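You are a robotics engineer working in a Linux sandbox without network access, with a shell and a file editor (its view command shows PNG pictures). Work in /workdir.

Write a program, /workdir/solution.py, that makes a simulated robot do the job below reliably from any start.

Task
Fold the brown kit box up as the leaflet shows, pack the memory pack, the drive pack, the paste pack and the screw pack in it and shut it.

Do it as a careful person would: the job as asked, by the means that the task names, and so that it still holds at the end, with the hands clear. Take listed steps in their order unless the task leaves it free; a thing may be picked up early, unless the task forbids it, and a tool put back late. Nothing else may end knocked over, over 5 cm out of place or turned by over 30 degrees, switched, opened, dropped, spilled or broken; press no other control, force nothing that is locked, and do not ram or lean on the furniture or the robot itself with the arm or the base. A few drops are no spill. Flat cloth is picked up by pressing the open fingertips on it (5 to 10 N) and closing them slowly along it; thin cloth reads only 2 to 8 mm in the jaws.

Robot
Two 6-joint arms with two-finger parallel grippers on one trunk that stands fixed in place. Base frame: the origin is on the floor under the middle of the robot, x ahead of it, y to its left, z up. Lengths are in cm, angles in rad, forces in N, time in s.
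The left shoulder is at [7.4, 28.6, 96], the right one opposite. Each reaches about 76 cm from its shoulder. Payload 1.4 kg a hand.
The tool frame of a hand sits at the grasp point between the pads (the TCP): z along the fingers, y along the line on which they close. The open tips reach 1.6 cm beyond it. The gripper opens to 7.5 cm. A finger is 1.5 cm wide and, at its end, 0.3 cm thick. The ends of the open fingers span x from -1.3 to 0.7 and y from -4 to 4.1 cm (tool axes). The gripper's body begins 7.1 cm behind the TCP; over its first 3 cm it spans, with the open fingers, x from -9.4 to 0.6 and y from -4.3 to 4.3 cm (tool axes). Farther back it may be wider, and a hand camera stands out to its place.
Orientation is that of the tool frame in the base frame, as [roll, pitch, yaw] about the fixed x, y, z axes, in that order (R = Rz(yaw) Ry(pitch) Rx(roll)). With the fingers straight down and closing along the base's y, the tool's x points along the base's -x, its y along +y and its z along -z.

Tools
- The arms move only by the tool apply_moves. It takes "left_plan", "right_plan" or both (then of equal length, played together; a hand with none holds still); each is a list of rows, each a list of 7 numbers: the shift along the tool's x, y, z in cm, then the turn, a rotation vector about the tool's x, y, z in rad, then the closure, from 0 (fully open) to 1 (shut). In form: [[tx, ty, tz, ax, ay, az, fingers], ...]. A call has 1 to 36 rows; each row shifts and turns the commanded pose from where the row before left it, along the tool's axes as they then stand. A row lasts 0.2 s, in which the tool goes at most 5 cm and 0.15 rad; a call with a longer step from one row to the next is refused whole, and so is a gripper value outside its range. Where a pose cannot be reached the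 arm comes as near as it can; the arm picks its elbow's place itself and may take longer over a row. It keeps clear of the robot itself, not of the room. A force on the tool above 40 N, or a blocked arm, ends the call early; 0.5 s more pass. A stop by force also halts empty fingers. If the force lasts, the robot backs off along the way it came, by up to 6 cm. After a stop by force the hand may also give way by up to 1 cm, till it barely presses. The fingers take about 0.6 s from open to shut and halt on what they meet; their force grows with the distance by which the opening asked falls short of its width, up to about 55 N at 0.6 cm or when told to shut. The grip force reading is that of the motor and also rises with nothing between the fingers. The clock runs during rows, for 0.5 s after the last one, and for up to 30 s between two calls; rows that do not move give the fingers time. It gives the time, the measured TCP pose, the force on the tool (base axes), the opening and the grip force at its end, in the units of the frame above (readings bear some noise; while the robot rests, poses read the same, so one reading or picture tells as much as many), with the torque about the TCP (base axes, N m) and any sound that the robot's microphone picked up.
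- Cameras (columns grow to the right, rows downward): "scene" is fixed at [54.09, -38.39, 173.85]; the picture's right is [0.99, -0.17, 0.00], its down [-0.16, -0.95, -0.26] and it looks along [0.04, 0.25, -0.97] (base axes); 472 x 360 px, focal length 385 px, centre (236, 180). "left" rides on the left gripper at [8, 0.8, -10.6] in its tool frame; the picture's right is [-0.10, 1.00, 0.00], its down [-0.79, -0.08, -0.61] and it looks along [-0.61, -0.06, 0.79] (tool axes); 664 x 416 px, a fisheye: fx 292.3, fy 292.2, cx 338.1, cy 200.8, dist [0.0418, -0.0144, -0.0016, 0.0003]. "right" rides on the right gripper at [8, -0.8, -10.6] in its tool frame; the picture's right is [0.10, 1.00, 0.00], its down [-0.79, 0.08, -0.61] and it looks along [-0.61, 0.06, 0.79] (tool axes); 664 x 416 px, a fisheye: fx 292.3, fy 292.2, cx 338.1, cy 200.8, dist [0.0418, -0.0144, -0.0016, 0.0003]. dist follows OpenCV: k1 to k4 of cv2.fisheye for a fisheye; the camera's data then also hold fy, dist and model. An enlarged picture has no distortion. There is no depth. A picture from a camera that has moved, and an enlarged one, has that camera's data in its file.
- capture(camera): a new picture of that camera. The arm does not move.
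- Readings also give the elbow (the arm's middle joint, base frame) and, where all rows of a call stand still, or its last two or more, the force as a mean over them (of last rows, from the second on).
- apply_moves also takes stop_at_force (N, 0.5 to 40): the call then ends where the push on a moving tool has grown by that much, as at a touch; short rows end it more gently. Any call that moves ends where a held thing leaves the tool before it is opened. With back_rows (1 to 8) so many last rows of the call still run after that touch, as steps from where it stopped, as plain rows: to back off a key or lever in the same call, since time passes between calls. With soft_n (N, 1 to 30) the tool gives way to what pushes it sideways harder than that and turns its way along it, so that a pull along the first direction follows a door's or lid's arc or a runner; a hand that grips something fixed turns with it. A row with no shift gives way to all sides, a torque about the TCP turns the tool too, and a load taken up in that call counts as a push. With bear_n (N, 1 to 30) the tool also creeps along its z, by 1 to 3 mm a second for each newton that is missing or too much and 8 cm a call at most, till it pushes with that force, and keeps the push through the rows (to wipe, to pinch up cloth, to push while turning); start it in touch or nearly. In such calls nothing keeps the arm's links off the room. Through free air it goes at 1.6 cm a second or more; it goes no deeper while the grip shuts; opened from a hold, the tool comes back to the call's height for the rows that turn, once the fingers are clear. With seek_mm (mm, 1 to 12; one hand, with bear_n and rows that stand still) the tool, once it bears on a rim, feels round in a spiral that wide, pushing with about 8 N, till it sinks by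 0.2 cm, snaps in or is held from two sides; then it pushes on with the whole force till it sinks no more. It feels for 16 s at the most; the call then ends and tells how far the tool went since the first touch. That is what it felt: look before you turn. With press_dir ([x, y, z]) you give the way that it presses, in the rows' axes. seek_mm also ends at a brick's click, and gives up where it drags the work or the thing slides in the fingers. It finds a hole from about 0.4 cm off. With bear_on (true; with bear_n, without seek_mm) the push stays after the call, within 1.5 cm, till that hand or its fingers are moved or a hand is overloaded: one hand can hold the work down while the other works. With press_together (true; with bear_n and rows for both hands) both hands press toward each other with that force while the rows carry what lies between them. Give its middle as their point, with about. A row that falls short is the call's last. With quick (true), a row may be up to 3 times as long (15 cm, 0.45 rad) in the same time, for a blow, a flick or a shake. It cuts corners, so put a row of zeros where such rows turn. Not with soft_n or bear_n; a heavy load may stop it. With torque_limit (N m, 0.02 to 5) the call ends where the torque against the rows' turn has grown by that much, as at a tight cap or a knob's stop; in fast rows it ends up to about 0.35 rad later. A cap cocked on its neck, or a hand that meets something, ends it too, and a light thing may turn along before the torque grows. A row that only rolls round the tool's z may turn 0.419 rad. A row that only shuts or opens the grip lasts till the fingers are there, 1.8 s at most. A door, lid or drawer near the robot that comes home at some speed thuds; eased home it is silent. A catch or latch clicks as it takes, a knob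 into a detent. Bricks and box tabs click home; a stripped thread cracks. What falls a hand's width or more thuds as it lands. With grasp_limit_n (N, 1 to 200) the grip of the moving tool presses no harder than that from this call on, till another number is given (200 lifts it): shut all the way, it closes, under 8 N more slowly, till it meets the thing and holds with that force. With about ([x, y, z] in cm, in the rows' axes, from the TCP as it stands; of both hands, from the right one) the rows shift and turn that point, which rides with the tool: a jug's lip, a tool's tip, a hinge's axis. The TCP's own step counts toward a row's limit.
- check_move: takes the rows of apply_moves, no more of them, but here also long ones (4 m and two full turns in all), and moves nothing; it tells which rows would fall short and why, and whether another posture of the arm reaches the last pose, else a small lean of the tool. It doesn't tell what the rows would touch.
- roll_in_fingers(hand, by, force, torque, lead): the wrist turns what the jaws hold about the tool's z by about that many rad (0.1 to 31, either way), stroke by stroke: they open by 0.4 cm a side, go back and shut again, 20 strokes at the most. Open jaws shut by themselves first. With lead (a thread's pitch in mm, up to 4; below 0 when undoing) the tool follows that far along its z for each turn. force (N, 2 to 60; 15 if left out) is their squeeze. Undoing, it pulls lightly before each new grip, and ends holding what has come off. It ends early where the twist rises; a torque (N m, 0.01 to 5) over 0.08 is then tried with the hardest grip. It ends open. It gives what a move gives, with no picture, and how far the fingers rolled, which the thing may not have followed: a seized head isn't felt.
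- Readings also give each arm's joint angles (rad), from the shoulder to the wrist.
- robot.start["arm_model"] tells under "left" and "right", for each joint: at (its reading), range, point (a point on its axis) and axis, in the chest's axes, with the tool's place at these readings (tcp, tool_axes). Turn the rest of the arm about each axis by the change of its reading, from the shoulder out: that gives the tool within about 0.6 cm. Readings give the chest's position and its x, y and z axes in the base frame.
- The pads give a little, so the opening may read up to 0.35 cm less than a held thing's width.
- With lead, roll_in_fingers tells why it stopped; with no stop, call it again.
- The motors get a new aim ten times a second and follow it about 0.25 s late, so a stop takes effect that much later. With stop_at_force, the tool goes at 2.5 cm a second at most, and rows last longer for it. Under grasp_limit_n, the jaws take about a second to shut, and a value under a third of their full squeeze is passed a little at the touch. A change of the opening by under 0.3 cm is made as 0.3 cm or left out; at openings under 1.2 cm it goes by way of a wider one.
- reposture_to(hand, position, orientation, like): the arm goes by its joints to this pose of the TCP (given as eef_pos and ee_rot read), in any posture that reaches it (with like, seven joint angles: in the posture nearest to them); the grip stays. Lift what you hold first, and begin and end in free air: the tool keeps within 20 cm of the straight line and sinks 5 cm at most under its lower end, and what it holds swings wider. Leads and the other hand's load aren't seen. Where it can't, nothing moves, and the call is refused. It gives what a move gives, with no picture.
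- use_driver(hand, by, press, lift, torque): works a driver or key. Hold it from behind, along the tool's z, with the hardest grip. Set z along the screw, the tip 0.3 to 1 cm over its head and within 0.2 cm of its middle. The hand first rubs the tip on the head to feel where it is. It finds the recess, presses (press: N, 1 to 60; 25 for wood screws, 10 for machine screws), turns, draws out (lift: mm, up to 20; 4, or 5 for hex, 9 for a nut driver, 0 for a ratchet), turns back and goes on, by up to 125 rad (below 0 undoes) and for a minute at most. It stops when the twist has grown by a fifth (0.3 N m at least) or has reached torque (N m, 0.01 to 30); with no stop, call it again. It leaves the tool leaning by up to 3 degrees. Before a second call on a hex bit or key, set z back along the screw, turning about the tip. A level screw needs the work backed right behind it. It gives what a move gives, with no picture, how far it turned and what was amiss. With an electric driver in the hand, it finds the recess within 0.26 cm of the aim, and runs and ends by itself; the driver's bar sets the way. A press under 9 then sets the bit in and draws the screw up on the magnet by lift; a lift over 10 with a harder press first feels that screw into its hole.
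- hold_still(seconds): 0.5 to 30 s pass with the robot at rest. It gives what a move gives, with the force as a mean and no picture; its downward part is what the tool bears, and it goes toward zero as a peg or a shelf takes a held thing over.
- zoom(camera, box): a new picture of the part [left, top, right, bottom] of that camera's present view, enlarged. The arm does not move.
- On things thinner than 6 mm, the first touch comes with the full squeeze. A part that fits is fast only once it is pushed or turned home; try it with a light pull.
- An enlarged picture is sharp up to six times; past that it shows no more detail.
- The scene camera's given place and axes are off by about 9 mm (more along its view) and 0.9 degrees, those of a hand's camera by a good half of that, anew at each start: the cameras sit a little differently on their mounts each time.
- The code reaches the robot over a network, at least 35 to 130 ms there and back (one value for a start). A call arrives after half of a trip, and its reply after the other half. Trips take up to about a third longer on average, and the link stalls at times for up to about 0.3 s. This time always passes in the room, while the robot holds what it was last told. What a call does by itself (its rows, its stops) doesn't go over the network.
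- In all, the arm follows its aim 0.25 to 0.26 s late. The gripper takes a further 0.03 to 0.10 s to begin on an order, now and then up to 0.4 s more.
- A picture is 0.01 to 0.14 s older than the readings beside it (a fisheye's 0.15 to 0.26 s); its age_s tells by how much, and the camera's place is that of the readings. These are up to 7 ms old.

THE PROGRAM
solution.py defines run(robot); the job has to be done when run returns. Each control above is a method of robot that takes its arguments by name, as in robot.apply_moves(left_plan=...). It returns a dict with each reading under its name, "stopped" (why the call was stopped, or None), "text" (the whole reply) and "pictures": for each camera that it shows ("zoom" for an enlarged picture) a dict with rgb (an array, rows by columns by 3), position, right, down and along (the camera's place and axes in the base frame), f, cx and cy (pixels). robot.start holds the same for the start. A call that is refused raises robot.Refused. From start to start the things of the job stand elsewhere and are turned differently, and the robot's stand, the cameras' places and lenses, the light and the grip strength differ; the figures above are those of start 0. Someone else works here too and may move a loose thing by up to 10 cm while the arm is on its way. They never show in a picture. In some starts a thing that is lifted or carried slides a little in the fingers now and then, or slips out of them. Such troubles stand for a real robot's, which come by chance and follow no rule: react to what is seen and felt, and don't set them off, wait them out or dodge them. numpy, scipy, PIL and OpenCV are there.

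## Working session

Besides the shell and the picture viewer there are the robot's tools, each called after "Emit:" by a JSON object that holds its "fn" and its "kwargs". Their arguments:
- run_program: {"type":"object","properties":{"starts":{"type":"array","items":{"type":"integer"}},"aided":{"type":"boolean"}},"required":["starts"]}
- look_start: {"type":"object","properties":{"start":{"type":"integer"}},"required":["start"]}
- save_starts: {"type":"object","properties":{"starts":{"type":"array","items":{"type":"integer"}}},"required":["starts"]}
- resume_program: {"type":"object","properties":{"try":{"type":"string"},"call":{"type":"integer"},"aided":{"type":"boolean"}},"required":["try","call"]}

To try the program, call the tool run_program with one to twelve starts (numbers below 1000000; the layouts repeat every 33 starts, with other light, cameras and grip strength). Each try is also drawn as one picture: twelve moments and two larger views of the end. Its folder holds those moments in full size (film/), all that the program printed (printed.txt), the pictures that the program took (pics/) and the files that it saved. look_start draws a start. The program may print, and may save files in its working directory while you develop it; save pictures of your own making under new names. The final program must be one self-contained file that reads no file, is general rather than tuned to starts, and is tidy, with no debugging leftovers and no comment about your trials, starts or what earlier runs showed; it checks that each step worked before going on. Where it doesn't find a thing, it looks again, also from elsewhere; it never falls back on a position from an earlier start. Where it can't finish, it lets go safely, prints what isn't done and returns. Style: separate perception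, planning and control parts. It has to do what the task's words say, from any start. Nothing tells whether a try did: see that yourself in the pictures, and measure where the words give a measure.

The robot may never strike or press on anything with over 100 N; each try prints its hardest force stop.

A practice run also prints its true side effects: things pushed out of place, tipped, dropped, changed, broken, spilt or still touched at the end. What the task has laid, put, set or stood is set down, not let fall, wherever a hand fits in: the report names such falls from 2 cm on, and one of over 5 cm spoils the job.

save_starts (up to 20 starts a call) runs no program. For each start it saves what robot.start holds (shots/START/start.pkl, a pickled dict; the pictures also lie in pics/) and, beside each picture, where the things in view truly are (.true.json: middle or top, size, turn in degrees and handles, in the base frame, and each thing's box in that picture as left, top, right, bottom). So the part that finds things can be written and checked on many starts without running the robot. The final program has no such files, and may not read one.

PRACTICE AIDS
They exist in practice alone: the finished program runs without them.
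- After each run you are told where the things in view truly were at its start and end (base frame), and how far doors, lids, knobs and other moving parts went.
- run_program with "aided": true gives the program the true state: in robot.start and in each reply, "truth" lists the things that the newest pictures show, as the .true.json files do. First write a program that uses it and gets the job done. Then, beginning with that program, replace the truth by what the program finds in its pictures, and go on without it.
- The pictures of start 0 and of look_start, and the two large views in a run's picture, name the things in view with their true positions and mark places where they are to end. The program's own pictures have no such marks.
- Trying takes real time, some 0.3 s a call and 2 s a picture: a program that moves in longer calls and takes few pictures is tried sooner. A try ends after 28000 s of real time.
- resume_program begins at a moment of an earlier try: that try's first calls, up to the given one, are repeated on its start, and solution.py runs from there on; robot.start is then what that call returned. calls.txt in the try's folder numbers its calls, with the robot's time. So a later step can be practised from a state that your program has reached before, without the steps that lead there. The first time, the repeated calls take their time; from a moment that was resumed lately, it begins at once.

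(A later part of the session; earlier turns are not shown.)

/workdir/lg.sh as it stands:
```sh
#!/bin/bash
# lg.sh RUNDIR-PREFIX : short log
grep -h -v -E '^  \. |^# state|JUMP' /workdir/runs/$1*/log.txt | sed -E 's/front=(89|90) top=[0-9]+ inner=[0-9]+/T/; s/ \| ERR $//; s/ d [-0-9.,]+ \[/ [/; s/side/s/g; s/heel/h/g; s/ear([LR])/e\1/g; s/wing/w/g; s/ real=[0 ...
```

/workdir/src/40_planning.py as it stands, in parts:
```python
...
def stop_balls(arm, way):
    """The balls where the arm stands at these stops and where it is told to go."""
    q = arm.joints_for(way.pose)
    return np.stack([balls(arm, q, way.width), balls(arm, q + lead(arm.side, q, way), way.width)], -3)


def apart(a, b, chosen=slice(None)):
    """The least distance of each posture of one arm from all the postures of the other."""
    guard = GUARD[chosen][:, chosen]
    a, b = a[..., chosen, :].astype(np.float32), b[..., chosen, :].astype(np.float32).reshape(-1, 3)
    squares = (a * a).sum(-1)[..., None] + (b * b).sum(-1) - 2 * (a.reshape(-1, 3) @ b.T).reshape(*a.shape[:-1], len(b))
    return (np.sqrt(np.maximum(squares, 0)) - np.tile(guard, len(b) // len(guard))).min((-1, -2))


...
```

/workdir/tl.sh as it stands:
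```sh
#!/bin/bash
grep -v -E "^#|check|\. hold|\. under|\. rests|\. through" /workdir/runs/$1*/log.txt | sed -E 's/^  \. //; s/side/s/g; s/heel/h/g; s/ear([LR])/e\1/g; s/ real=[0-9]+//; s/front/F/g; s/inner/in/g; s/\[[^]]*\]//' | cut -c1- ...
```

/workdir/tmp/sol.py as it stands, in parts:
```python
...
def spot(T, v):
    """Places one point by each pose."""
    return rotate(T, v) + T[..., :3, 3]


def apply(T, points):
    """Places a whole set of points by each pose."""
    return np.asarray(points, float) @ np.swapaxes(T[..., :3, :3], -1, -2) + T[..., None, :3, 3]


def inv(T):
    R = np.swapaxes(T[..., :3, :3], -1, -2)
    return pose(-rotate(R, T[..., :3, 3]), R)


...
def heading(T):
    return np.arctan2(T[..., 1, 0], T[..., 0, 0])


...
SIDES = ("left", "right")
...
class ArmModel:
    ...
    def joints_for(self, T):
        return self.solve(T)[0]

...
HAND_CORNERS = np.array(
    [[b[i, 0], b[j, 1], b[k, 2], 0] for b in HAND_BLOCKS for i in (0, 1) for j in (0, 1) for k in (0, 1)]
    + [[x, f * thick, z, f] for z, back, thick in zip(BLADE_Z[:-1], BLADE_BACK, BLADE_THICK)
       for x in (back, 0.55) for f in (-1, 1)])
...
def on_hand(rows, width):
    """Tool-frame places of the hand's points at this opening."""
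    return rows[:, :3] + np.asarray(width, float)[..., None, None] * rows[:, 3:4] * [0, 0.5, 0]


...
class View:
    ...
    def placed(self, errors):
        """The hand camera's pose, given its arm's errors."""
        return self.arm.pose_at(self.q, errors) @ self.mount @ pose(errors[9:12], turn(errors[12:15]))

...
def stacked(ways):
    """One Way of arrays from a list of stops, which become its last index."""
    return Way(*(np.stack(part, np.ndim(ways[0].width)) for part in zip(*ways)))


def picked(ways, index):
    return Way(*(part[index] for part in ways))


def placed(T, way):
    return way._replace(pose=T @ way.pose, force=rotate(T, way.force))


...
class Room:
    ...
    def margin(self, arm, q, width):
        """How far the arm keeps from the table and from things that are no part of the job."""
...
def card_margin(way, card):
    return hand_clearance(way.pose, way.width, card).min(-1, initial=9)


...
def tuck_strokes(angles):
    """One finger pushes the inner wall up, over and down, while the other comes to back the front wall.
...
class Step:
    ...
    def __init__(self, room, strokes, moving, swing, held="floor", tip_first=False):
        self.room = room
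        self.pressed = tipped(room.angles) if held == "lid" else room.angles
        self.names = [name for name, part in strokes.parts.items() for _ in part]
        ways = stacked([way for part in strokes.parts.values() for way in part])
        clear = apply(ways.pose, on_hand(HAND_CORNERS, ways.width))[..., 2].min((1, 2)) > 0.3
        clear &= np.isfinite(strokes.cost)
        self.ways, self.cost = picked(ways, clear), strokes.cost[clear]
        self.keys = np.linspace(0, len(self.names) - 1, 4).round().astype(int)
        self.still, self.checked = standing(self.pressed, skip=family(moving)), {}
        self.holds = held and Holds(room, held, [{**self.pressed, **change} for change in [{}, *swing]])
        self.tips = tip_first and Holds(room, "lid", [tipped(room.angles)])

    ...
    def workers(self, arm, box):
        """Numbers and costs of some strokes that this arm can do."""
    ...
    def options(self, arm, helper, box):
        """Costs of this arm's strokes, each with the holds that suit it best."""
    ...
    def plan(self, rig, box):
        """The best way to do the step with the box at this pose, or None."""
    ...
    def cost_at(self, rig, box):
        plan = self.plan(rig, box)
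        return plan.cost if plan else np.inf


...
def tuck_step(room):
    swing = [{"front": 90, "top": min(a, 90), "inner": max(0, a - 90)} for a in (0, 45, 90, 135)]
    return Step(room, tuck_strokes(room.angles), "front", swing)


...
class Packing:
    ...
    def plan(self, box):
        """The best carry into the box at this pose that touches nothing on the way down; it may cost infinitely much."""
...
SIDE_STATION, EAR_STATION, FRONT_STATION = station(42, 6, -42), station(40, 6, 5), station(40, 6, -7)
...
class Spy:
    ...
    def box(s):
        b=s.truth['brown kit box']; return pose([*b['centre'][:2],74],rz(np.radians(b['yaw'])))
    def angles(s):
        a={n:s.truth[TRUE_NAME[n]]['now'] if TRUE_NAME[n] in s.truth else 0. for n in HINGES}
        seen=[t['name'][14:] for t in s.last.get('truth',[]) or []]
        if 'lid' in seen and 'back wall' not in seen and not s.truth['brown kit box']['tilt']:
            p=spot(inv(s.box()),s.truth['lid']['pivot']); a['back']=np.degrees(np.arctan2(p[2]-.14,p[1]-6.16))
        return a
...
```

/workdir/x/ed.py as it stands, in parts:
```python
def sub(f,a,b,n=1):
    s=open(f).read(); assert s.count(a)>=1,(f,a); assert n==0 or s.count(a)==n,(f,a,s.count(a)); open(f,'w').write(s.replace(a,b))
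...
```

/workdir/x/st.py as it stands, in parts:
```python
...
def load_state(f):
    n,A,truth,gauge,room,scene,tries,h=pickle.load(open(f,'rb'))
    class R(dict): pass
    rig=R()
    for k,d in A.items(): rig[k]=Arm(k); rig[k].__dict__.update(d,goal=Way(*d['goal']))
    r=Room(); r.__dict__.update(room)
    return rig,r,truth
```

```bash
cd /workdir; cat x/st.py x/t3.py x/t1.py x/spy.py; cat x/ed.py
```

```text
from draw import *
import sol
def load_state(f):
    n,A,truth,gauge,room,scene,tries,h=pickle.load(open(f,'rb'))
    class R(dict): pass
    rig=R()
    for k,d in A.items(): rig[k]=Arm(k); rig[k].__dict__.update(d,goal=Way(*d['goal']))
    r=Room(); r.__dict__.update(room)
    return rig,r,truth
def run(robot):
    spy,job=begin(robot,'071_start51',TAG,assist=False)
    def f():
        job.work_off=lambda p:None; job.fold()
    guarded(f)
TAG=538
def run(robot):
    spy,job=begin(robot,assist=False)
    def f():
        job.do(); log('END',f't={spy.t:.0f} real={time.time()-spy.t0:.0f}')
    guarded(f)

import pickle,time
np.set_printoptions(precision=2,suppress=True,linewidth=170)
TRUE_NAME={'front':'front wall','top':'wall top','inner':'inner wall','back':'back wall','lid':'lid','flap':'lid flap','sideL':'left side','sideR':'right side','earL':'left front ear','earR':'right front ear','heelL':'left back ear','heelR':'right back ear','wingL':'left lid wing','wingR':'right lid wing'}
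class Spy:
    def __init__(s,robot):
        s.r=robot; s.start=robot.start; s.Refused=robot.Refused; s.truth={}; s.t=0; s.n=0; s.focus=(); s.take(robot.start)
    def take(s,r):
        s.t=r.get('t',s.t); s.last=r
        for t in r.get('truth',[]) or []: s.truth[t['name'].replace('brown kit box ','')]=t
    def __getattr__(s,name):
        def call(**kw):
            try: r=getattr(s.r,name)(**kw)
            except s.Refused as e: log('  . REFUSED',name,str(e)[:100]); raise
            old=s.truth.get('brown kit box'); s.take(r); s.n+=1; new=s.truth.get('brown kit box')
            if old and (norm(np.subtract(old['centre'],new['centre'])[:2])>1 or abs(old['yaw']-new['yaw'])>4): log('  JUMP',s.n,name,[k for k in kw][:2],old['centre'],old['yaw'],'->',new['centre'],new['yaw'])
            if name in('apply_moves','reposture_to','hold_still'):
                odd=[l for l in r['text'].split('\n') if l and not l.startswith(('t:','left_','right_','chest','left joints','right joints','stops so far'))]
                if odd: log('  !!',s.t,s.n,str(odd)[2:150].replace('the commanded pose is now the measured one','').replace('out of reach, approached as far as the arm can','OOR'))
                if 'other arm' in r['text']:
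                    with open('armarm.txt','a') as f: print(repr((s.n,r['left_joint angles'],r['right_joint angles'],r['left_grip_width'],r['right_grip_width'],odd)),file=f)
            return r
        return call
    def box(s):
        b=s.truth['brown kit box']; return pose([*b['centre'][:2],74],rz(np.radians(b['yaw'])))
    def angles(s):
        a={n:s.truth[TRUE_NAME[n]]['now'] if TRUE_NAME[n] in s.truth else 0. for n in HINGES}
        seen=[t['name'][14:] for t in s.last.get('truth',[]) or []]
        if 'lid' in seen and 'back wall' not in seen and not s.truth['brown kit box']['tilt']:
            p=spot(inv(s.box()),s.truth['lid']['pivot']); a['back']=np.degrees(np.arctan2(p[2]-.14,p[1]-6.16))
        return a
    def say(s,*names):
        b=s.truth['brown kit box']
        return f"[{b['centre'][0]},{b['centre'][1]},{b['yaw']:.0f}"+(f" TILT{b['tilt']}" if b['tilt'] else '')+'] '+' '.join(f"{k}={v:.0f}" for k,v in s.angles().items() if abs(v)>1.5 and (not names or k in names))
def scene_at(spy,p,half):
    if not hasattr(scene_at,'c'): scene_at.c=spy.start.get('pictures',{}).get('scene') or spy.capture(camera='scene')['pictures']['scene']
    c=scene_at.c; d=np.asarray(p)-c['position'];z=d@c['along'];u=c['cx']+c['f']*(d@c['right'])/z;v=c['cy']+c['f']*(d@c['down'])/z;h=half*c['f']/z
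    return spy.zoom(camera='scene',box=[float(x) for x in(max(0,u-h*1.3),max(0,v-h),min(472,u+h*1.3),min(360,v+h))])
CAL={0: {'left': [0.007, -0.0118, 0.0042, 0.0602, -0.0042, -0.015, 1.7726, 0.3076, -0.4436, -0.207, 0.0277, -0.025, -0.0017, 0.0004, 0.0021], 'right': [-0.0158, -0.0143, 0.007, 0.005, -0.0115, 0.0174, -0.0397, 0.2711, -0.1185, -0.4584, 0.2258, -0.3472, 0.0007, 0.0008, 0.0041]}, 9: {'left': [0.0002, -0.0171, 0.0109, -0.0198, 0.0222, -0.0137, 0.0078, -0.3492, 0.0386, 0.1447, 0.4, 0.1203, -0.0097, -0.0019, -0.0013], 'right': [0.0079, -0.0133, 0.0028, 0.0323, 0.0258, 0.0589, 1.1338, -0.2319, -0.2032, -0.1028, -0.0909, -0.7378, 0.0009, -0.009, -0.0026]}, 20: {'left': [0.0115, -0.0235, 0.0162, 0.057, 0.0467, 0.0521, 1.9381, -0.6013, -0.4282, -0.087, 0.1868, -0.0783, -0.0006, 0.003, 0.0005], 'right': [0.0055, -0.0124, -0.0031, 0.0374, 0.0492, 0.0161, 0.4564, 0.3793, -0.314, -0.8678, 0.1001, 0.8943, -0.0002, -0.0016, 0.0035]}}
SPY=[None]
def log(*a):
    with open('log.txt','a') as f: print(*a,file=f)
QUIET=["down","home",'hold','near','away','under','rests','touch','load','through','~','over','in','prise','grip','open','roll','drag']
fs=lambda v:','.join('%.1f'%x for x in v)
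def xya(T): return np.r_[T[:2,3],np.degrees(heading(T))]
def trace(name,arm):
    s=SPY[0]; B=s.job.room.box[:3,:3].T
    log(('  . ' if name in QUIET else '  ')+f'{name} m {fs(B@arm.miss)} f {fs(B@arm.felt())}',s.say(*getattr(s,'focus',())) if s.truth else '')
def pack_views(views): return [({**v.lens,'rgb':cv2.imencode('.png',v.lens['rgb'])[1]},v.arm and v.arm.side,v.pose,v.arm and pivot(v)) for v in views]
def true_sighting():
    s=SPY[0]; return Sighting(s.gauge@s.box(),s.angles())
def trace_look(views,guesses,found,score):
    s=SPY[0]; t=None
    if s.truth:
        t=true_sighting(); d=xya(inv(t.box)@found.box)
        log(f' look{s.n} {score:.2f} d {fs(d)}',s.say(),'| ERR',' '.join(f'{k}{found.angles[k]-t.angles[k]:+.0f}' for k in HINGES if abs(found.angles[k]-t.angles[k])>3))
    else: log(f' look{s.n} {score:.2f} [{fs(xya(found.box))}]',' '.join(f'{k}={v:.0f}' for k,v in found.angles.items() if abs(v)>2))
    pickle.dump((pack_views(views),[tuple(g) for g in guesses],tuple(found),t and tuple(t)),open(f'look_{s.n:04}.pkl','wb'))
def trace_check(views,known,found,score,count):
    s=SPY[0]; log(f'  . check{s.n} {score:.0f}/{count:.0f} d {fs(xya(inv(known.box)@found.box))}')
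    pickle.dump((pack_views(views),[tuple(known)],tuple(found),s.truth and tuple(true_sighting())),open(f'check_{s.n:04}.pkl','wb'))
def trace_move(target,goal,hands):
    room=SPY[0].job.room
    log('move',fs(xya(target)),'via',fs(xya(goal)),'pinch' if 'grip' in list(hands.values())[0] else 'press',{k[0]:spot(inv(room.box)@v['drag'][0].pose,v['drag'][0].at)[:2].round().tolist() for k,v in hands.items()})
def trace_task(task,p):
    s=SPY[0]; room=s.job.room; s.focus=tuple(task.result)
    if not p: return log('TASK',task.title,'NO PLAN')
    h=p.hold and p.hold[-1]
    log('TASK',task.title,p.side,f'cost {p.cost:.1f} z',fs(room.box[:3,:3].T@list(p.parts.values())[0][0].pose[:3,2])+('o' if list(p.parts.values())[0][0].width>1 else 's'),h and 'hold '+fs([*spot(inv(room.box)@h.pose,h.at)[:2],h.force[2]]),f't={s.t:.0f} real={time.time()-s.t0:.0f}')
def true_pack(name):
    s=SPY[0]; t=s.truth.get(name+' pack'); return t and s.gauge@pose(t['centre'],rz(rad(t['yaw'])))
def pdiff(A,B):
    if A is None or B is None: return '-'
    D=inv(B)@A; return fs([*D[:3,3],np.degrees(wrap(2*heading(D))/2)])
def trace_packs(views):
    s=SPY[0]; r=s.job.room; t=s.truth.get('goods tray')
    log(f' tray{s.n}',fs(xya(r.tray)),t and (t['centre'],t['yaw']),' | '.join(k[0]+' '+pdiff(T,true_pack(k)) for k,T in r.packs.items()))
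    pickle.dump((pack_views(views),r.tray,r.packs),open(f'tray_{s.n:04}.pkl','wb'))
def trace_pack(tag,name,T,guess=None):
    s=SPY[0]; t=true_pack(name); log(f'  {tag}{s.n}',name,'seen-true',pdiff(T,t),'true-guess',pdiff(t,guess),'seen-guess',pdiff(T,guess),'tilt',t is not None and s.truth[name+' pack']['tilt'])
def trace_tray(target,hands):
    r=SPY[0].job.room; log('TRAY',fs(xya(r.tray)),'->',fs(xya(target)),{k[0]:(spot(inv(r.tray)@v['drag'][0].pose,v['drag'][0].at)[:2].round().tolist(),fs(v['drag'][0].pose[:3,2])) for k,v in hands.items()})
def trace_carry(name,c):
    s=SPY[0]; log('CARRY',name,c.side,f'{c.cost:.1f}',c.side and (fs(spot(c.grip.pose,c.grip.at)),fs(c.grip.pose[:3,2])),f't={s.t:.0f} real={time.time()-s.t0:.0f}')
def save_state(tag=None):
    s=SPY[0]; j=s.job; tag=tag or s.n
    scene=j.eyes.scene and (j.eyes.scene.lens,j.eyes.scene.pose)
    pickle.dump((s.n,{k:dict(a.__dict__,goal=tuple(a.goal)) for k,a in j.rig.arms.items()},s.truth,s.gauge,j.room.__dict__,scene,j.tries,(j.rig.heard,j.tray_home,dict(j.tried))),open(f'state_{tag}.pkl','wb')); log('# state',tag,'call',s.n)
def begin(robot,run=None,tag=None,assist=True):
    spy=Spy(robot); SPY[0]=spy; spy.t0=time.time(); spy.gauge=np.eye(4); job=spy.job=Job(spy)
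    if run:
        spy.n,A,truth,spy.gauge,room,scene,job.tries,h=pickle.load(open(f'/workdir/runs/{run}/state_{tag}.pkl','rb'))
        job.rig.heard,job.tray_home=h[:2]; job.tried.update(h[2] if h[2:] else {})
        for k,d in A.items(): job.rig[k].__dict__.update(d,goal=Way(*d['goal']))
        spy.truth=truth; spy.take(spy.start); job.room.__dict__.update(room); job.eyes.scene=View(scene[0]); job.eyes.scene.pose=scene[1]
    survey,follow,attempt=job.eyes.survey,job.eyes.follow_box,job.attempt
    def survey2():
        views=survey()
        if spy.truth: spy.gauge=job.room.box@inv(spy.box())
        log('survey',len(views),'views; gauge',fs(xya(spy.gauge)),'box',fs(xya(job.room.box)),list(job.room.packs),f'real={time.time()-spy.t0:.0f}')
        pickle.dump(dict(room=job.room.__dict__,errors={k:job.rig[k].errors for k in SIDES},truth=spy.truth,views=pack_views(views)),open('survey.pkl','wb'))
    def follow2(*g):
        try: follow(*g)
        except Stuck:
            if not(assist and spy.truth): raise
            log('  ASSIST lost'); job.room.maybe=[]
        if assist and spy.truth:
            t=true_sighting(); r=job.room
            if remoteness(t.box,r.box)>1.5: log('  ASSIST pose'); r.box=t.box
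            bad={k:v for k,v in t.angles.items() if abs(v-r.angles[k])>8 and k in loose_folds(r.angles)}
            if bad: log('  ASSIST',list(bad)); r.angles={**r.angles,**bad}
    def attempt2(tasks):
        save_state(); attempt(tasks)
    stow=job.stow
    def stow2(name):
        save_state(); stow(name)
    job.stow=stow2
    job.eyes.survey,job.eyes.follow_box,job.attempt=survey2,follow2,attempt2
    return spy,job
def guarded(f):
    import traceback
    try: f()
    except Exception: log(traceback.format_exc()[-900:]); print('failed')

def trace_trouble():
    import traceback; log('TROUBLE',traceback.format_exc()[-700:])
def sub(f,a,b,n=1):
    s=open(f).read(); assert s.count(a)>=1,(f,a); assert n==0 or s.count(a)==n,(f,a,s.count(a)); open(f,'w').write(s.replace(a,b))
def cut(f,a,b,new):
    s=open(f).read(); i=s.index(a); j=s.index(b,i) if b else len(s); open(f,'w').write(s[:i]+new+s[j:])
G,M,P,PL,V,S,MV,PK,T,C,SK,L,J=['/workdir/src/%s.py'%n for n in ('10_geometry','20_models','30_perception','40_planning','42_viewing','45_strokes','47_moving','48_packing','49_tasks','50_control','55_skills','57_looking','60_job')]
```

```bash
cd /workdir; grep -n "trace" src/*.py; cat > x/q1.py <<'E'
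from st import *
rig,room,truth=load_state('/workdir/runs/071_start51/state_538.pkl')
print({k:round(v) for k,v in room.angles.items()}, room.box[:2,3], np.degrees(heading(room.box)))
st=tuck_strokes(room.angles)
names=[n for n,p in st.parts.items() for _ in p]
ways=stacked([w for p in st.parts.values() for w in p])
z=apply(ways.pose,on_hand(HAND_CORNERS,ways.width))[...,2].min(2)
print(names[:9]); print(z[:,:9].round(1)[:8])
s=tuck_step(room)
print(len(s.cost))
for i in range(min(8,len(s.cost))): print(card_margin(picked(s.ways,i),s.still)[:12].round(1))
for side in SIDES: print(side, s.workers(rig[side],room.box))
E
cd x; OPENBLAS_NUM_THREADS=1 timeout 200 python3 q1.py
```

```text
src/50_control.py:187:            trace("~", arm)
src/55_skills.py:16:    trace("NO WAY", rig[next(iter(ways))])
src/55_skills.py:24:    trace("hold", rig[side])
src/55_skills.py:72:                trace(name, arm)
src/55_skills.py:77:                        trace("rests", arm)
src/55_skills.py:83:    trace("through" if through else "NOT THROUGH", arm)
src/55_skills.py:101:    trace("through" if through else "NOT THROUGH", rig[next(iter(hands))])
src/55_skills.py:123:    trace("picked %.2f" % arm.width, arm)
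src/55_skills.py:133:    trace("set %.2f" % rig[side].width, rig[side])
src/57_looking.py:96:            trace_look(views, guesses, found, score)
src/57_looking.py:109:        trace_check(views, known, found, score, count)
src/57_looking.py:135:        trace_packs(views)
src/60_job.py:30:            trace_move(target, *found)
src/60_job.py:65:        trace_task(task, plan)
src/60_job.py:96:            trace_tray(target, hands)
src/60_job.py:124:        trace_carry(name, carry)
src/60_job.py:132:        trace_pack("near", name, source, known)
src/60_job.py:144:        trace_pack("laid", name, room.pack_pose(name), guess)
src/60_job.py:161:            trace_pack("held", name, seen, meant)
src/60_job.py:220:                trace_trouble()
{'front': 49, 'top': 59, 'inner': 56, 'back': 0, 'lid': 20, 'flap': 3, 'sideL': 85, 'earL': 89, 'heelL': 93, 'wingL': -3, 'sideR': 93, 'earR': 106, 'heelR': 80, 'wingR': 1} [39.93  8.11] 27.178037785354483
['near', 'near', 'over', 'over', 'over', 'over', 'over', 'down', 'down']
[[7.5 4.  4.4 4.8 5.  5.4 5.2 4.3 3.4]
 [7.5 4.  4.4 4.8 4.9 5.4 5.1 4.2 3.4]
 [7.3 3.8 4.2 4.6 4.8 5.2 5.  4.1 3.2]
 [7.4 3.9 4.3 4.7 4.9 5.3 5.1 4.1 3.3]
 [7.1 3.6 4.  4.4 4.5 5.  4.7 3.8 2.9]
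 [7.3 3.8 4.2 4.6 4.7 5.2 4.9 4.  3.2]
 [6.8 3.3 3.7 4.1 4.3 4.7 4.4 3.5 2.6]
 [7.5 4.  4.4 4.8 5.  5.4 5.2 4.3 3.4]]
42
[5.6 3.6 3.2 2.6 2.2 2.2 2.2 1.6 1.1 0.7 0.3 0.3]
[5.7 3.6 3.1 2.4 2.  2.  2.  1.8 1.4 1.  0.4 0.4]
[5.5 3.5 3.3 2.6 2.  2.3 2.1 1.4 0.9 0.6 0.3 0.3]
[5.9 3.7 3.3 2.6 2.1 2.2 2.1 2.  1.9 1.6 1.1 1.1]
[ 5.3  3.4  3.   2.2  1.5  1.9  1.6  0.9  0.7  0.2 -0.6 -0.6]
[6.1 3.9 3.4 2.8 2.3 2.5 2.3 2.2 2.1 2.  1.4 1.1]
[ 5.1  2.7  2.4  1.8  1.   1.3  1.   0.6 -0.4 -0.6 -1.1 -1.1]
[ 5.9  3.2  3.7  3.2  2.9  2.9  2.9  2.8  2.2  1.4  0.9 -0.1]
left [(np.int64(6), np.float64(2.399605784811052)), (np.int64(34), np.float64(2.405144119927946)), (np.int64(20), np.float64(2.556504181298394))]
right [(np.int64(23), np.float64(0.26538588736669283)), (np.int64(9), np.float64(0.4887278986092277)), (np.int64(11), np.float64(0.7615435494667713)), (np.int64(25), np.float64(0.8365435494667712)), (np.int64(39), np.float64(0.8365435494667712)), (np.int64(37), np.float64(1.016854679450548)), (np.int64(13), np.float64(1.7134729863002354)), (np.int64(27), np.float64(1.7884729863002353)), (np.int64(41), np.float64(1.7884729863002353))]
```

```bash
cd /workdir; cat src/55_skills.py; ./lg.sh 071_start51 | tail -60
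```

```text
# ======================================================================== control: carrying out strokes

PACE = {"near": 0.7, "touch": 0.5, "load": 0.6, "prise": 1.0, "under": 1.1, "press": 0.5, "drag": 1.2, "over": 0.9, "down": 0.45,
        "home": 0.5, "away": 1.5, "roll": 1.0, "in": 0.6}


def bring(rig, room, ways):
    """Takes the hands through free air to their stops, parking a hand that is in the way. Tells whether they got there."""
    for order, parked in ((list(ways), []), (list(ways), [OTHER[side] for side in ways][:1]), (list(ways)[::-1], SIDES)):
        for side in parked:
            rig.park(room, side)
        if all(rig.travel(room, side, ways[side]) for side in order):
            return True
    trace("NO WAY", rig[next(iter(ways))])
    return False


def press(rig, side, stops, **meanwhile):
    rig.settle(side, 0.25)
    if not rig.follow({side: stops[1:], **meanwhile}, step=PACE["press"]):
        rig.move(side, stops[-1]._replace(force=0.85 * stops[-1].force), step=PACE["press"])
    trace("hold", rig[side])


def let_up(rig, side, stops):
    rig.move(side, *stops[-2::-1], step=0.8)


def carry_out(rig, room, plan, dwell, in_place):
    """Does a planned step, if the box is still in place when the first hand gets there. Tells whether it was."""
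    side, helper = plan.side, OTHER[plan.side]
    arm, first = rig[side], next(iter(plan.parts.values()))[0]
    angles, scoops = room.angles, "under" in plan.parts
    early = plan.tip or (not scoops and plan.hold)
    ways = {helper: plan.hold[0], side: first} if plan.hold else {side: first}
    if not plan.hold:
        rig.park(room, helper)
    elif plan.tip or (early and "tipped" in plan.pressed):
        rig.park(room, side)
        ways = {helper: early[0]}
    if not (bring(rig, room, ways) and in_place(next(iter(ways)))):
        return False
    if early:
        press(rig, helper, early)
        room.angles = tipped(angles) if plan.tip else plan.pressed
    through = gap(arm.goal.pose, first.pose)[0] < 0.1 or rig.travel(room, side, first)
    room.angles = angles
    holding = early
    if through:
        rig.settle(side)
        offset = np.zeros(3)
        for name, part in plan.parts.items():
            through &= name != "in" or arm.miss[2] < 0.6
            if through or name in ("open", "away"):
                if name == "in":
                    let_up(rig, helper, holding)
                    holding = None
                if name in ("grip", "open"):
                    rig.grip(side, part[0].width)
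                elif name in ("over", "in"):
                    through = rig.push_through(side, part, step=PACE[name])
                else:
                    through &= rig.bear(side, *[shifted(way, offset) for way in part], step=PACE[name])
                if name == "touch":
                    offset[2] += np.clip(arm.miss[2], -0.6, 0.6)
                if name == "load":
                    offset[:2] += np.clip(arm.miss[:2], -1, 1)
                if name in ("over", "roll") and dwell:
                    rig.read(rig.robot.hold_still(seconds=dwell))
                trace(name, arm)
                if name == "under":
                    if plan.tip:
                        let_up(rig, helper, plan.tip)
                        through &= rig.travel(room, helper, plan.hold[0])
                        trace("rests", arm)
                    holding = through and plan.hold
                    if holding:
                        press(rig, helper, plan.hold, **{side: [part[-1]] + 2 * plan.parts["over"][:1]})
    if holding:
        let_up(rig, helper, holding)
    trace("through" if through else "NOT THROUGH", arm)
    return True


def act(rig, room, hands, in_place):
    """Takes one hand or both through their named lists of stops together, if the work is still in place."""
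    for side in SIDES:
        if side not in hands:
            rig.park(room, side)
    if not (bring(rig, room, {side: parts["near"][0] for side, parts in hands.items()}) and in_place(next(iter(hands)))):
        return False
    through = True
    for name in next(iter(hands.values())):
        if name in ("grip", "open"):
            for side, parts in hands.items():
                rig.grip(side, parts[name][0].width)
        elif through or name == "away":
            through &= rig.follow({side: parts[name] for side, parts in hands.items()}, step=PACE[name])
    trace("through" if through else "NOT THROUGH", rig[next(iter(hands))])
    return True


PACK_SQUEEZE = 10


def holds(arm, name):
    return abs(arm.width - PACKS[name][1]) < 0.8


def pick_up(rig, side, name, at, grip):
    """Takes the pack that lies at this pose and lifts it. Tells whether the jaws hold it."""
    arm, way = rig[side], placed(at, grip._replace(width=grip.width + 1.0))
    if not rig.move(side, shifted(way, 1.6 * UP), way, step=PACE["near"], free=True):
        let_go(rig, side, way.width, 2)
        return False
    rig.settle(side)
    rig.grip(side, 0.0, grasp_limit_n=PACK_SQUEEZE)
    if holds(arm, name):
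        arm.load = apply(inv(grip.pose), block_points(PACKS[name], 2.5) * [1, 1, -1])
        rig.move(side, shifted(arm.goal, PICK_HEIGHT * UP), step=PACE["near"])
    trace("picked %.2f" % arm.width, arm)
    return holds(arm, name)


def set_down(rig, side, at, grip):
    """Lowers the held pack to this pose till it bears, and lets go."""
    way = placed(at, grip._replace(width=0.0))
    rig.move(side, shifted(way, 2.3 * UP), step=PACE["near"], free=True)
    rig.settle(side)
    rig.move(side, way, way._replace(force=-2 * UP), step=PACE["touch"])
    trace("set %.2f" % rig[side].width, rig[side])
    let_go(rig, side, grip.width, CARRY_HEIGHT)


def let_go(rig, side, width, rise):
    arm = rig[side]
    arm.load = None
    rig.grip(side, width, grasp_limit_n=200)
    rig.move(side, shifted(unloaded(arm.goal), rise * UP), step=PACE["near"])
 76 0.43 [41.2,15.3,-32] lid=11
TASK fold lid to 66 left c1.3 z 0.6,-0.0,-0.8o hold -3.0,-0.0,-8.0 t=148
 102 0.43 [41.2,15.3,-32] lid=25 | ERR wL+3
TASK fold sR to 88 right c2.7 z -0.4,0.7,-0.6o hold -3.0,3.5,-10.1 t=191
 131 0.44 [41.1,15.4,-33] lid=20 sR=41
move 42.0,6.0,-42.0 via 42.0,6.0,-42.0 press {'l': [-7.0, 9.0], 'r': [6.0, -14.0]}
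 144 0.42 [41.8,6.8,-41] lid=23 sR=40
TASK fold sL to 88 left c2.0 z 0.6,-0.4,-0.7o hold 0.0,-3.5,-8.1 t=269
 173 0.40 [42.5,6.5,-42] lid=20 sL=33 sR=40
TASK fold sL to 147 left c1.3 z 0.4,-0.0,-0.9s hold 6.0,-3.5,-8.1 t=326
 206 0.42 [43.8,5.5,-45] lid=20 sL=82 sR=40
TASK fold sR to 147 right c1.3 z -0.3,0.5,-0.8s hold -3.0,3.5,-8.1 t=382
 238 0.43 [43.8,5.5,-45] lid=22 sL=82 eR=-34 hR=-34
TASK fold hL left c2.6 z 0.4,0.0,-0.9s hold 3.0,-3.5,-8.0 t=431
 264 0.41 [43.8,5.5,-45] lid=22 sL=76 eR=-34 hR=-34 | ERR wR+4
move 42.0,8.0,-35.0 via 42.0,8.0,-35.0 pinch {'l': [-10.0, 0.0]}
 280 0.44 [41.4,8.3,-35] lid=22 sL=77 eR=-34 hR=-34 | ERR hR-3
TASK fold eR right c4.0 z -0.5,0.5,-0.7s hold -6.0,0.0,-8.0 t=534
 312 0.44 [41.4,8.2,-35] lid=22 sL=77 sR=82 hR=-34
move 40.0,6.0,0.0 via 40.0,6.0,0.0 pinch {'l': [-10.0, 0.0]}
 326 0.47 [39.6,5.9,0] lid=22 sL=79 sR=82 hR=-34
TASK fold eL right c2.9 z 0.0,0.6,-0.8s hold 3.0,3.5,-8.0 t=622
 352 0.47 [39.6,5.9,0] lid=22 sL=76 sR=82 hR=-34
move 40.0,8.0,28.0 via 40.0,8.0,28.0 pinch {'l': [-10.0, -0.0]}
 366 0.46 [39.7,7.8,27] lid=22 sL=77 sR=82 hR=-34
TASK fold hR left c3.1 z -0.4,-0.4,-0.8s hold 0.0,-3.5,-8.0 t=704
 395 0.45 [39.7,7.9,27] lid=22 sL=77 sR=80
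TASK fold sR to 97 left c1.1 z 0.0,-0.0,-1.0s hold -6.0,-3.5,-8.0 t=755
 413 0.46 [39.5,7.7,27] lid=22 sL=76
TASK fold sL to 97 right c1.7 z 0.1,0.2,-1.0s hold 3.0,3.5,-8.0 t=796
 437 0.44 [39.5,7.7,27] lid=22 sL=82
TASK fold sL to 97 right c1.6 z -0.2,0.3,-0.9s hold 3.0,3.5,-8.0 t=842
 461 0.46 [39.6,7.9,27] lid=22 sL=82 hR=80
TASK fold sL to 97 right c1.7 z 0.4,0.6,-0.7s hold 3.0,3.5,-8.0 t=891
 480 0.46 [39.6,7.9,27] lid=22 sL=82 hR=80
TASK fold front to 88 right c1.4 z 0.4,0.6,-0.7s hold -6.0,0.0,-8.0 t=928
 510 0.47 [39.5,8.0,27] front=47 lid=20 sL=82 hR=80 | ERR wL-4
TASK tuck the inner wall in right c1.5 z 0.2,0.3,-1.0o hold -0.0,3.5,-8.0 t=985
 538 0.50 [39.7,7.9,27] front=52 top=51 inner=63 lid=20 sL=83 hR=80 | ERR front-3 top+8 inner-7 eR+16
TASK tuck the inner wall in right c1.7 z 0.2,0.3,-1.0o hold -0.0,3.5,-8.0 t=1032
 563 0.49 [39.2,6.3,32] front=60 top=13 inner=63 lid=23 sL=82 hR=80 | ERR front-21 top+41 inner-23 wL-3
move 40.0,6.0,-7.0 via 40.0,6.0,-7.0 pinch {'l': [-10.0, -0.0]}
 577 0.46 [39.4,5.8,-7] front=45 top=27 inner=63 lid=23 sL=82 hR=80 | ERR front-5 top+20 inner-16 eR+3
TASK tuck the inner wall in right c2.0 z -0.0,0.3,-1.0o hold 0.0,3.5,-8.0 t=1105
 602 0.48 [39.6,5.7,-6] front=47 top=27 inner=63 lid=22 sL=82 hR=80 | ERR front-5 top+19 inner-16 eL-3
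TASK tuck the inner wall in right c2.9 z 0.3,0.2,-0.9o hold 0.0,3.5,-8.0 t=1148
 629 0.48 [39.3,5.6,-6] front=52 top=26 inner=63 lid=23 sL=82 hR=80 | ERR front-4 top+18 inner-16 eR+7
TASK tuck the inner wall in right c3.3 z -0.0,0.3,-1.0o hold 0.0,3.5,-8.0 t=1196
 655 0.49 [39.6,5.3,-5] front=47 top=27 inner=63 lid=22 sL=82 hR=80 | ERR top+16 inner-14 eL-4
TASK tuck the inner wall in right c4.1 z 0.5,0.2,-0.8o hold -0.0,3.5,-8.0 t=1241
 680 0.50 [39.7,5.2,-5] front=52 top=33 inner=69 lid=23 sL=82 hR=80 | ERR top+22 inner-26 eL-8
TASK tuck the inner wall in right c4.2 z -0.0,0.3,-1.0o hold -0.0,3.5,-8.0 t=1287
 704 0.48 [39.9,5.0,-5] front=52 top=33 inner=69 lid=23 sL=82 hR=80 | ERR front-5 top+22 inner-19 eL-6
TASK tuck the inner wall in right c5.0 z 0.5,0.2,-0.8o hold 0.0,3.5,-8.0 t=1331
  !! 1357.1 719 stopped in row 12 (right hand): the held thing left the tool; ']
 730 0.48 [40.0,4.4,-4] front=52 top=33 inner=71 lid=23 sL=82 hR=80 | ERR front-5 top+22 inner-19 sR+3
TROUBLE Traceback (most recent call last):
<run_path>.Stuck: could not tuck the inner wall in

END t=1383
```

```bash
cd /workdir; cat >> x/q1.py <<'E'
arm=rig['right']; helper=rig['left']
for i,c in s.workers(arm,room.box):
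    m=card_margin(picked(s.ways,i),s.still); own=placed(room.box,picked(s.ways,i))
    print(i,round(c,2),m.min().round(2),names[m.argmin()],m.argmin(), room.margin(arm,arm.joints_for(own.pose),own.width).min().round(2))
print([(round(c,2),a.side,i) for c,a,i,h in s.options(arm,helper,room.box)][:10])
print(s.plan(rig,room.box) is not None)
for st_ in (FRONT_STATION,): print(s.cost_at(rig,st_))
room.angles.update(top=0,inner=0); s=tuck_step(room)
for i,c in s.workers(arm,room.box):
    m=card_margin(picked(s.ways,i),s.still); own=placed(room.box,picked(s.ways,i))
    print(i,round(c,2),m.min().round(2),s.names[m.argmin()],m.argmin(), room.margin(arm,arm.joints_for(own.pose),own.width).min().round(2))
print(s.plan(rig,room.box) is not None)
E
cd x; OPENBLAS_NUM_THREADS=1 timeout 200 python3 q1.py | tail -24; cd ..; ./tl.sh 074 | head -40
```

```text
left [(np.int64(6), np.float64(2.399605784811052)), (np.int64(34), np.float64(2.405144119927946)), (np.int64(20), np.float64(2.556504181298394))]
right [(np.int64(23), np.float64(0.26538588736669283)), (np.int64(9), np.float64(0.4887278986092277)), (np.int64(11), np.float64(0.7615435494667713)), (np.int64(25), np.float64(0.8365435494667712)), (np.int64(39), np.float64(0.8365435494667712)), (np.int64(37), np.float64(1.016854679450548)), (np.int64(13), np.float64(1.7134729863002354)), (np.int64(27), np.float64(1.7884729863002353)), (np.int64(41), np.float64(1.7884729863002353))]
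23 0.27 1.12 home 24 2.03
9 0.49 0.35 home 11 2.04
11 0.76 1.08 home 11 1.95
25 0.84 0.39 home 24 1.95
39 0.84 -0.28 home 11 1.95
37 1.02 -0.4 home 11 2.04
13 1.71 0.91 home 24 1.83
27 1.79 0.16 home 24 1.83
41 1.79 0.32 home 11 1.83
[(np.float64(1.46), 'right', np.int64(23)), (np.float64(1.63), 'right', np.int64(23)), (np.float64(1.89), 'right', np.int64(23)), (np.float64(1.78), 'right', np.int64(9)), (np.float64(1.92), 'right', np.int64(9)), (np.float64(2.07), 'right', np.int64(9)), (np.float64(1.89), 'right', np.int64(11)), (np.float64(2.03), 'right', np.int64(11)), (np.float64(2.4), 'right', np.int64(11)), (np.float64(1.93), 'right', np.int64(25))]
False
inf
23 0.27 1.12 home 25 2.03
9 0.49 0.35 home 12 2.04
11 0.76 1.08 home 12 1.95
25 0.84 0.39 home 25 1.95
39 0.84 -0.28 home 12 1.95
37 1.02 -0.4 home 12 2.04
13 1.71 0.91 home 25 1.83
27 1.79 0.16 home 25 1.83
41 1.79 0.32 home 12 1.83
True
TASK tuck the in wall in NO PLAN
TRAY 64.1,-6.2,-42.1 -> 64.1,-6.2,-42.1 {'r': (, '0.1,-0.1,-1.0')}
 tray554 64.6,-6.0,-42.1 (, -42.0) s -0.3,-0.3,0.0,0.6 | p -0.2,-0.3,0.0,-0.4 | m 0.1,0.1,0.0,0.6 | d 0.2,-0.1,0.0,-0.4
 look559 0.47 d 0.0,0.2,-0.1  F=52 top=51 in=63 lid=20 sL=83 eL=88 hL=92 sR=91 eR=90 hR=80 | ERR F-3 top+5 in-3 wingL-4 
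TASK tuck the in wall in NO PLAN
TRAY 64.6,-6.0,-42.1 -> 61.6,-6.0,-42.1 {'r': (, '0.2,-0.2,-1.0')}
 tray576 62.1,-6.5,-42.1 (, -43.0) s -0.1,-0.2,0.0,-1.4 | p 0.1,-0.2,0.0,-0.4 | m 0.1,0.1,0.0,-0.4 | d -0.0,-0.1,0.0,0.6
 look581 0.49 d 0.1,0.1,-0.1  F=52 top=51 in=63 lid=20 sL=83 eL=88 hL=92 sR=91 eR=90 hR=80 | ERR top+4 wingL-4 eR+9
TASK tuck the in wall in NO PLAN
TRAY 62.1,-6.5,-42.1 -> 62.1,-6.5,-42.1 {'r': (, '0.1,0.1,-1.0')}
 tray600 62.7,-6.6,-42.1 (, -41.0) s -0.1,-0.2,0.0,-1.4 | p 0.1,-0.2,0.0,-1.4 | m 0.2,-0.3,0.0,0.6 | d 0.0,-0.1,0.0,-0.4
 look605 0.48 d 0.1,0.1,-0.2  F=52 top=51 in=63 lid=20 sL=83 eL=88 hL=92 sR=91 eR=90 hR=80 | ERR wingL-5 eR+9
TASK tuck the in wall in NO PLAN
TRAY 62.7,-6.6,-42.1 -> 62.7,-6.6,-42.1 {'r': (, '0.1,0.1,-1.0')}
 tray623 62.7,-6.6,-40.6 (, -41.0) s -0.2,-0.2,0.0,0.1 | p -0.2,-0.2,0.0,-0.9 | m 0.1,-0.4,0.0,0.1 | d 0.2,0.0,0.0,0.1
 look628 0.48 d 0.0,0.2,-0.1  F=52 top=51 in=63 lid=20 sL=83 eL=88 hL=92 sR=91 eR=90 hR=80 | ERR wingL-5 eR+12
TASK tuck the in wall in NO PLAN
TRAY 62.7,-6.6,-40.6 -> 62.7,-6.6,-40.6 {'r': (, '0.1,0.1,-1.0')}
 tray644 63.2,-6.7,-39.1 (, -39.0) s -0.1,-0.2,0.0,-0.4 | p -0.2,-0.2,0.0,0.6 | m 0.0,-0.4,0.0,-0.4 | d 0.2,0.0,0.0,-0.4
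 look649 0.48 d 0.0,0.2,-0.1  F=52 top=51 in=63 lid=20 sL=83 eL=88 hL=92 sR=91 eR=90 hR=80 | ERR wingL-5 eR+10
TASK tuck the in wall in NO PLAN
TRAY 63.2,-6.7,-39.1 -> 63.2,-6.7,-39.1 {'r': (, '0.1,0.1,-1.0')}
 tray667 63.4,-6.9,-39.1 (, -38.0) s -0.2,-0.2,0.0,0.6 | p -0.2,-0.3,0.0,-0.4 | m -0.0,-0.4,0.0,-0.4 | d 0.2,-0.1,0.0,-0
 look672 0.48 d 0.1,0.2,-0.1  F=52 top=51 in=63 lid=20 sL=83 eL=88 hL=92 sR=91 eR=90 hR=80 | ERR wingL-5 eR+9
TASK tuck the in wall in NO PLAN
TRAY 63.4,-6.9,-39.1 -> 63.4,-6.9,-39.1 {'r': (, '0.1,0.1,-1.0')}
 tray688 63.4,-6.9,-39.1 (, -38.0) s -0.2,-0.2,0.0,-0.4 | p -0.2,-0.3,0.0,0.6 | m 0.0,0.1,0.0,0.6 | d 0.1,0.0,0.0,0.6
 look693 0.48 d 0.0,0.2,-0.2  F=52 top=51 in=63 lid=20 sL=83 eL=88 hL=92 sR=91 eR=90 hR=80 | ERR wingL-5 eR+10
Traceback (most recent call last):
  File "solution.py", line 2920, in guarded
    try: f()
         ~^^
  File "solution.py", line 2928, in f
    job.work_off=lambda p:None; job.fold()
                                ~~~~~~~~^^
  File "solution.py", line 2650, in fold
    self.attempt(wall_tasks(room.angles, self.tries))
    ~~~~~~~~~~~~^^^^^^^^^^^^^^^^^^^^^^^^^^^^^^^^^^^^^
  File "solution.py", line 2911, in attempt2
    save_state(); attempt(tasks)
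```

```bash
cd /workdir/x; cat > /tmp/e.py <<'E'
from ed import *
sub(S,"""        self.keys = np.linspace(0, len(self.names) - 1, 4).round().astype(int)
""","""        distinct = np.flatnonzero([k == 0 or name != "home" or self.names[k - 1] != name for k, name in enumerate(self.names)])
        self.keys = distinct[np.linspace(0, len(distinct) - 1, 4).round().astype(int)]
""")
E
cp /tmp/e.py e_.py; python3 e_.py; cd ..; ./m.sh x/spy.py x/t3.py; cd x; cat > q2.py <<'E'
from st import *
rig,room,truth=load_state('/workdir/runs/071_start51/state_538.pkl')
for ch in ({},dict(top=0,inner=0)):
    room.angles.update(ch)
    s=tuck_step(room); print(s.keys,[s.names[k] for k in s.keys])
    arm=rig['right']; helper=rig['left']
    for c,a,i,h in sorted(s.options(arm,helper,room.box),key=lambda o:o[0])[:6]:
        own=placed(room.box,picked(s.ways,i))
        d=apart(stop_balls(helper,h),stop_balls(arm,own))
        print(round(c,2),i,spot(inv(room.box)@h.pose,h.at).round(1),np.round(d,1).ravel()[:14])
    print(s.cost_at(rig,room.box), s.cost_at(rig,FRONT_STATION))
E
OPENBLAS_NUM_THREADS=1 timeout 200 python3 q2.py; grep -n "def apart" -A14 ../src/40_planning.py; grep -n "def stop_balls" -A8 ../src/40_planning.py
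```

```text
[ 0  5 10 45] ['near', 'over', 'down', 'away']
1.71 23 [-0.   3.5  0.3] [-1.   1.9]
1.88 23 [-0.   3.5  0.3] [-2.5  0. ]
2.04 9 [-0.   3.5  0.3] [-0.8  2.3]
2.13 11 [-0.   3.5  0.3] [-0.8  2.3]
2.14 25 [-0.   3.5  0.3] [-1.   1.9]
2.17 9 [-0.   3.5  0.3] [-2.4  0.4]
inf inf
[ 0  5 11 46] ['near', 'over', 'down', 'away']
1.78 23 [-0.   3.5  0.3] [1.4 4.2]
1.95 23 [-0.   3.5  0.3] [-0.   2.6]
2.12 9 [-0.   3.5  0.3] [1.5 4.3]
2.21 11 [-0.   3.5  0.3] [1.4 4.3]
2.21 25 [-0.   3.5  0.3] [1.6 4.3]
2.25 9 [-0.   3.5  0.3] [-0.1  2.6]
1.7817301235865568 1.6061597455391694
72:def apart(a, b, chosen=slice(None)):
73-    """The least distance of each posture of one arm from all the postures of the other."""
74-    guard = GUARD[chosen][:, chosen]
75-    a, b = a[..., chosen, :].astype(np.float32), b[..., chosen, :].astype(np.float32).reshape(-1, 3)
76-    squares = (a * a).sum(-1)[..., None] + (b * b).sum(-1) - 2 * (a.reshape(-1, 3) @ b.T).reshape(*a.shape[:-1], len(b))
77-    return (np.sqrt(np.maximum(squares, 0)) - np.tile(guard, len(b) // len(guard))).min((-1, -2))
78-
79-
80-def distance_from(mask):
81-    return CELL * (ndimage.distance_transform_edt(~mask) - ndimage.distance_transform_edt(mask))
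82-
83-
84-def on_grid(layer, points):
85-    cells = (points[..., :2] - GRID[0, 0, :2]) / CELL
86-    return ndimage.map_coordinates(layer, np.moveaxis(cells, -1, 0), order=1, mode="nearest")
66:def stop_balls(arm, way):
67-    """The balls where the arm stands at these stops and where it is told to go."""
68-    q = arm.joints_for(way.pose)
69-    return np.stack([balls(arm, q, way.width), balls(arm, q + lead(arm.side, q, way), way.width)], -3)
70-
71-
72-def apart(a, b, chosen=slice(None)):
73-    """The least distance of each posture of one arm from all the postures of the other."""
74-    guard = GUARD[chosen][:, chosen]
```

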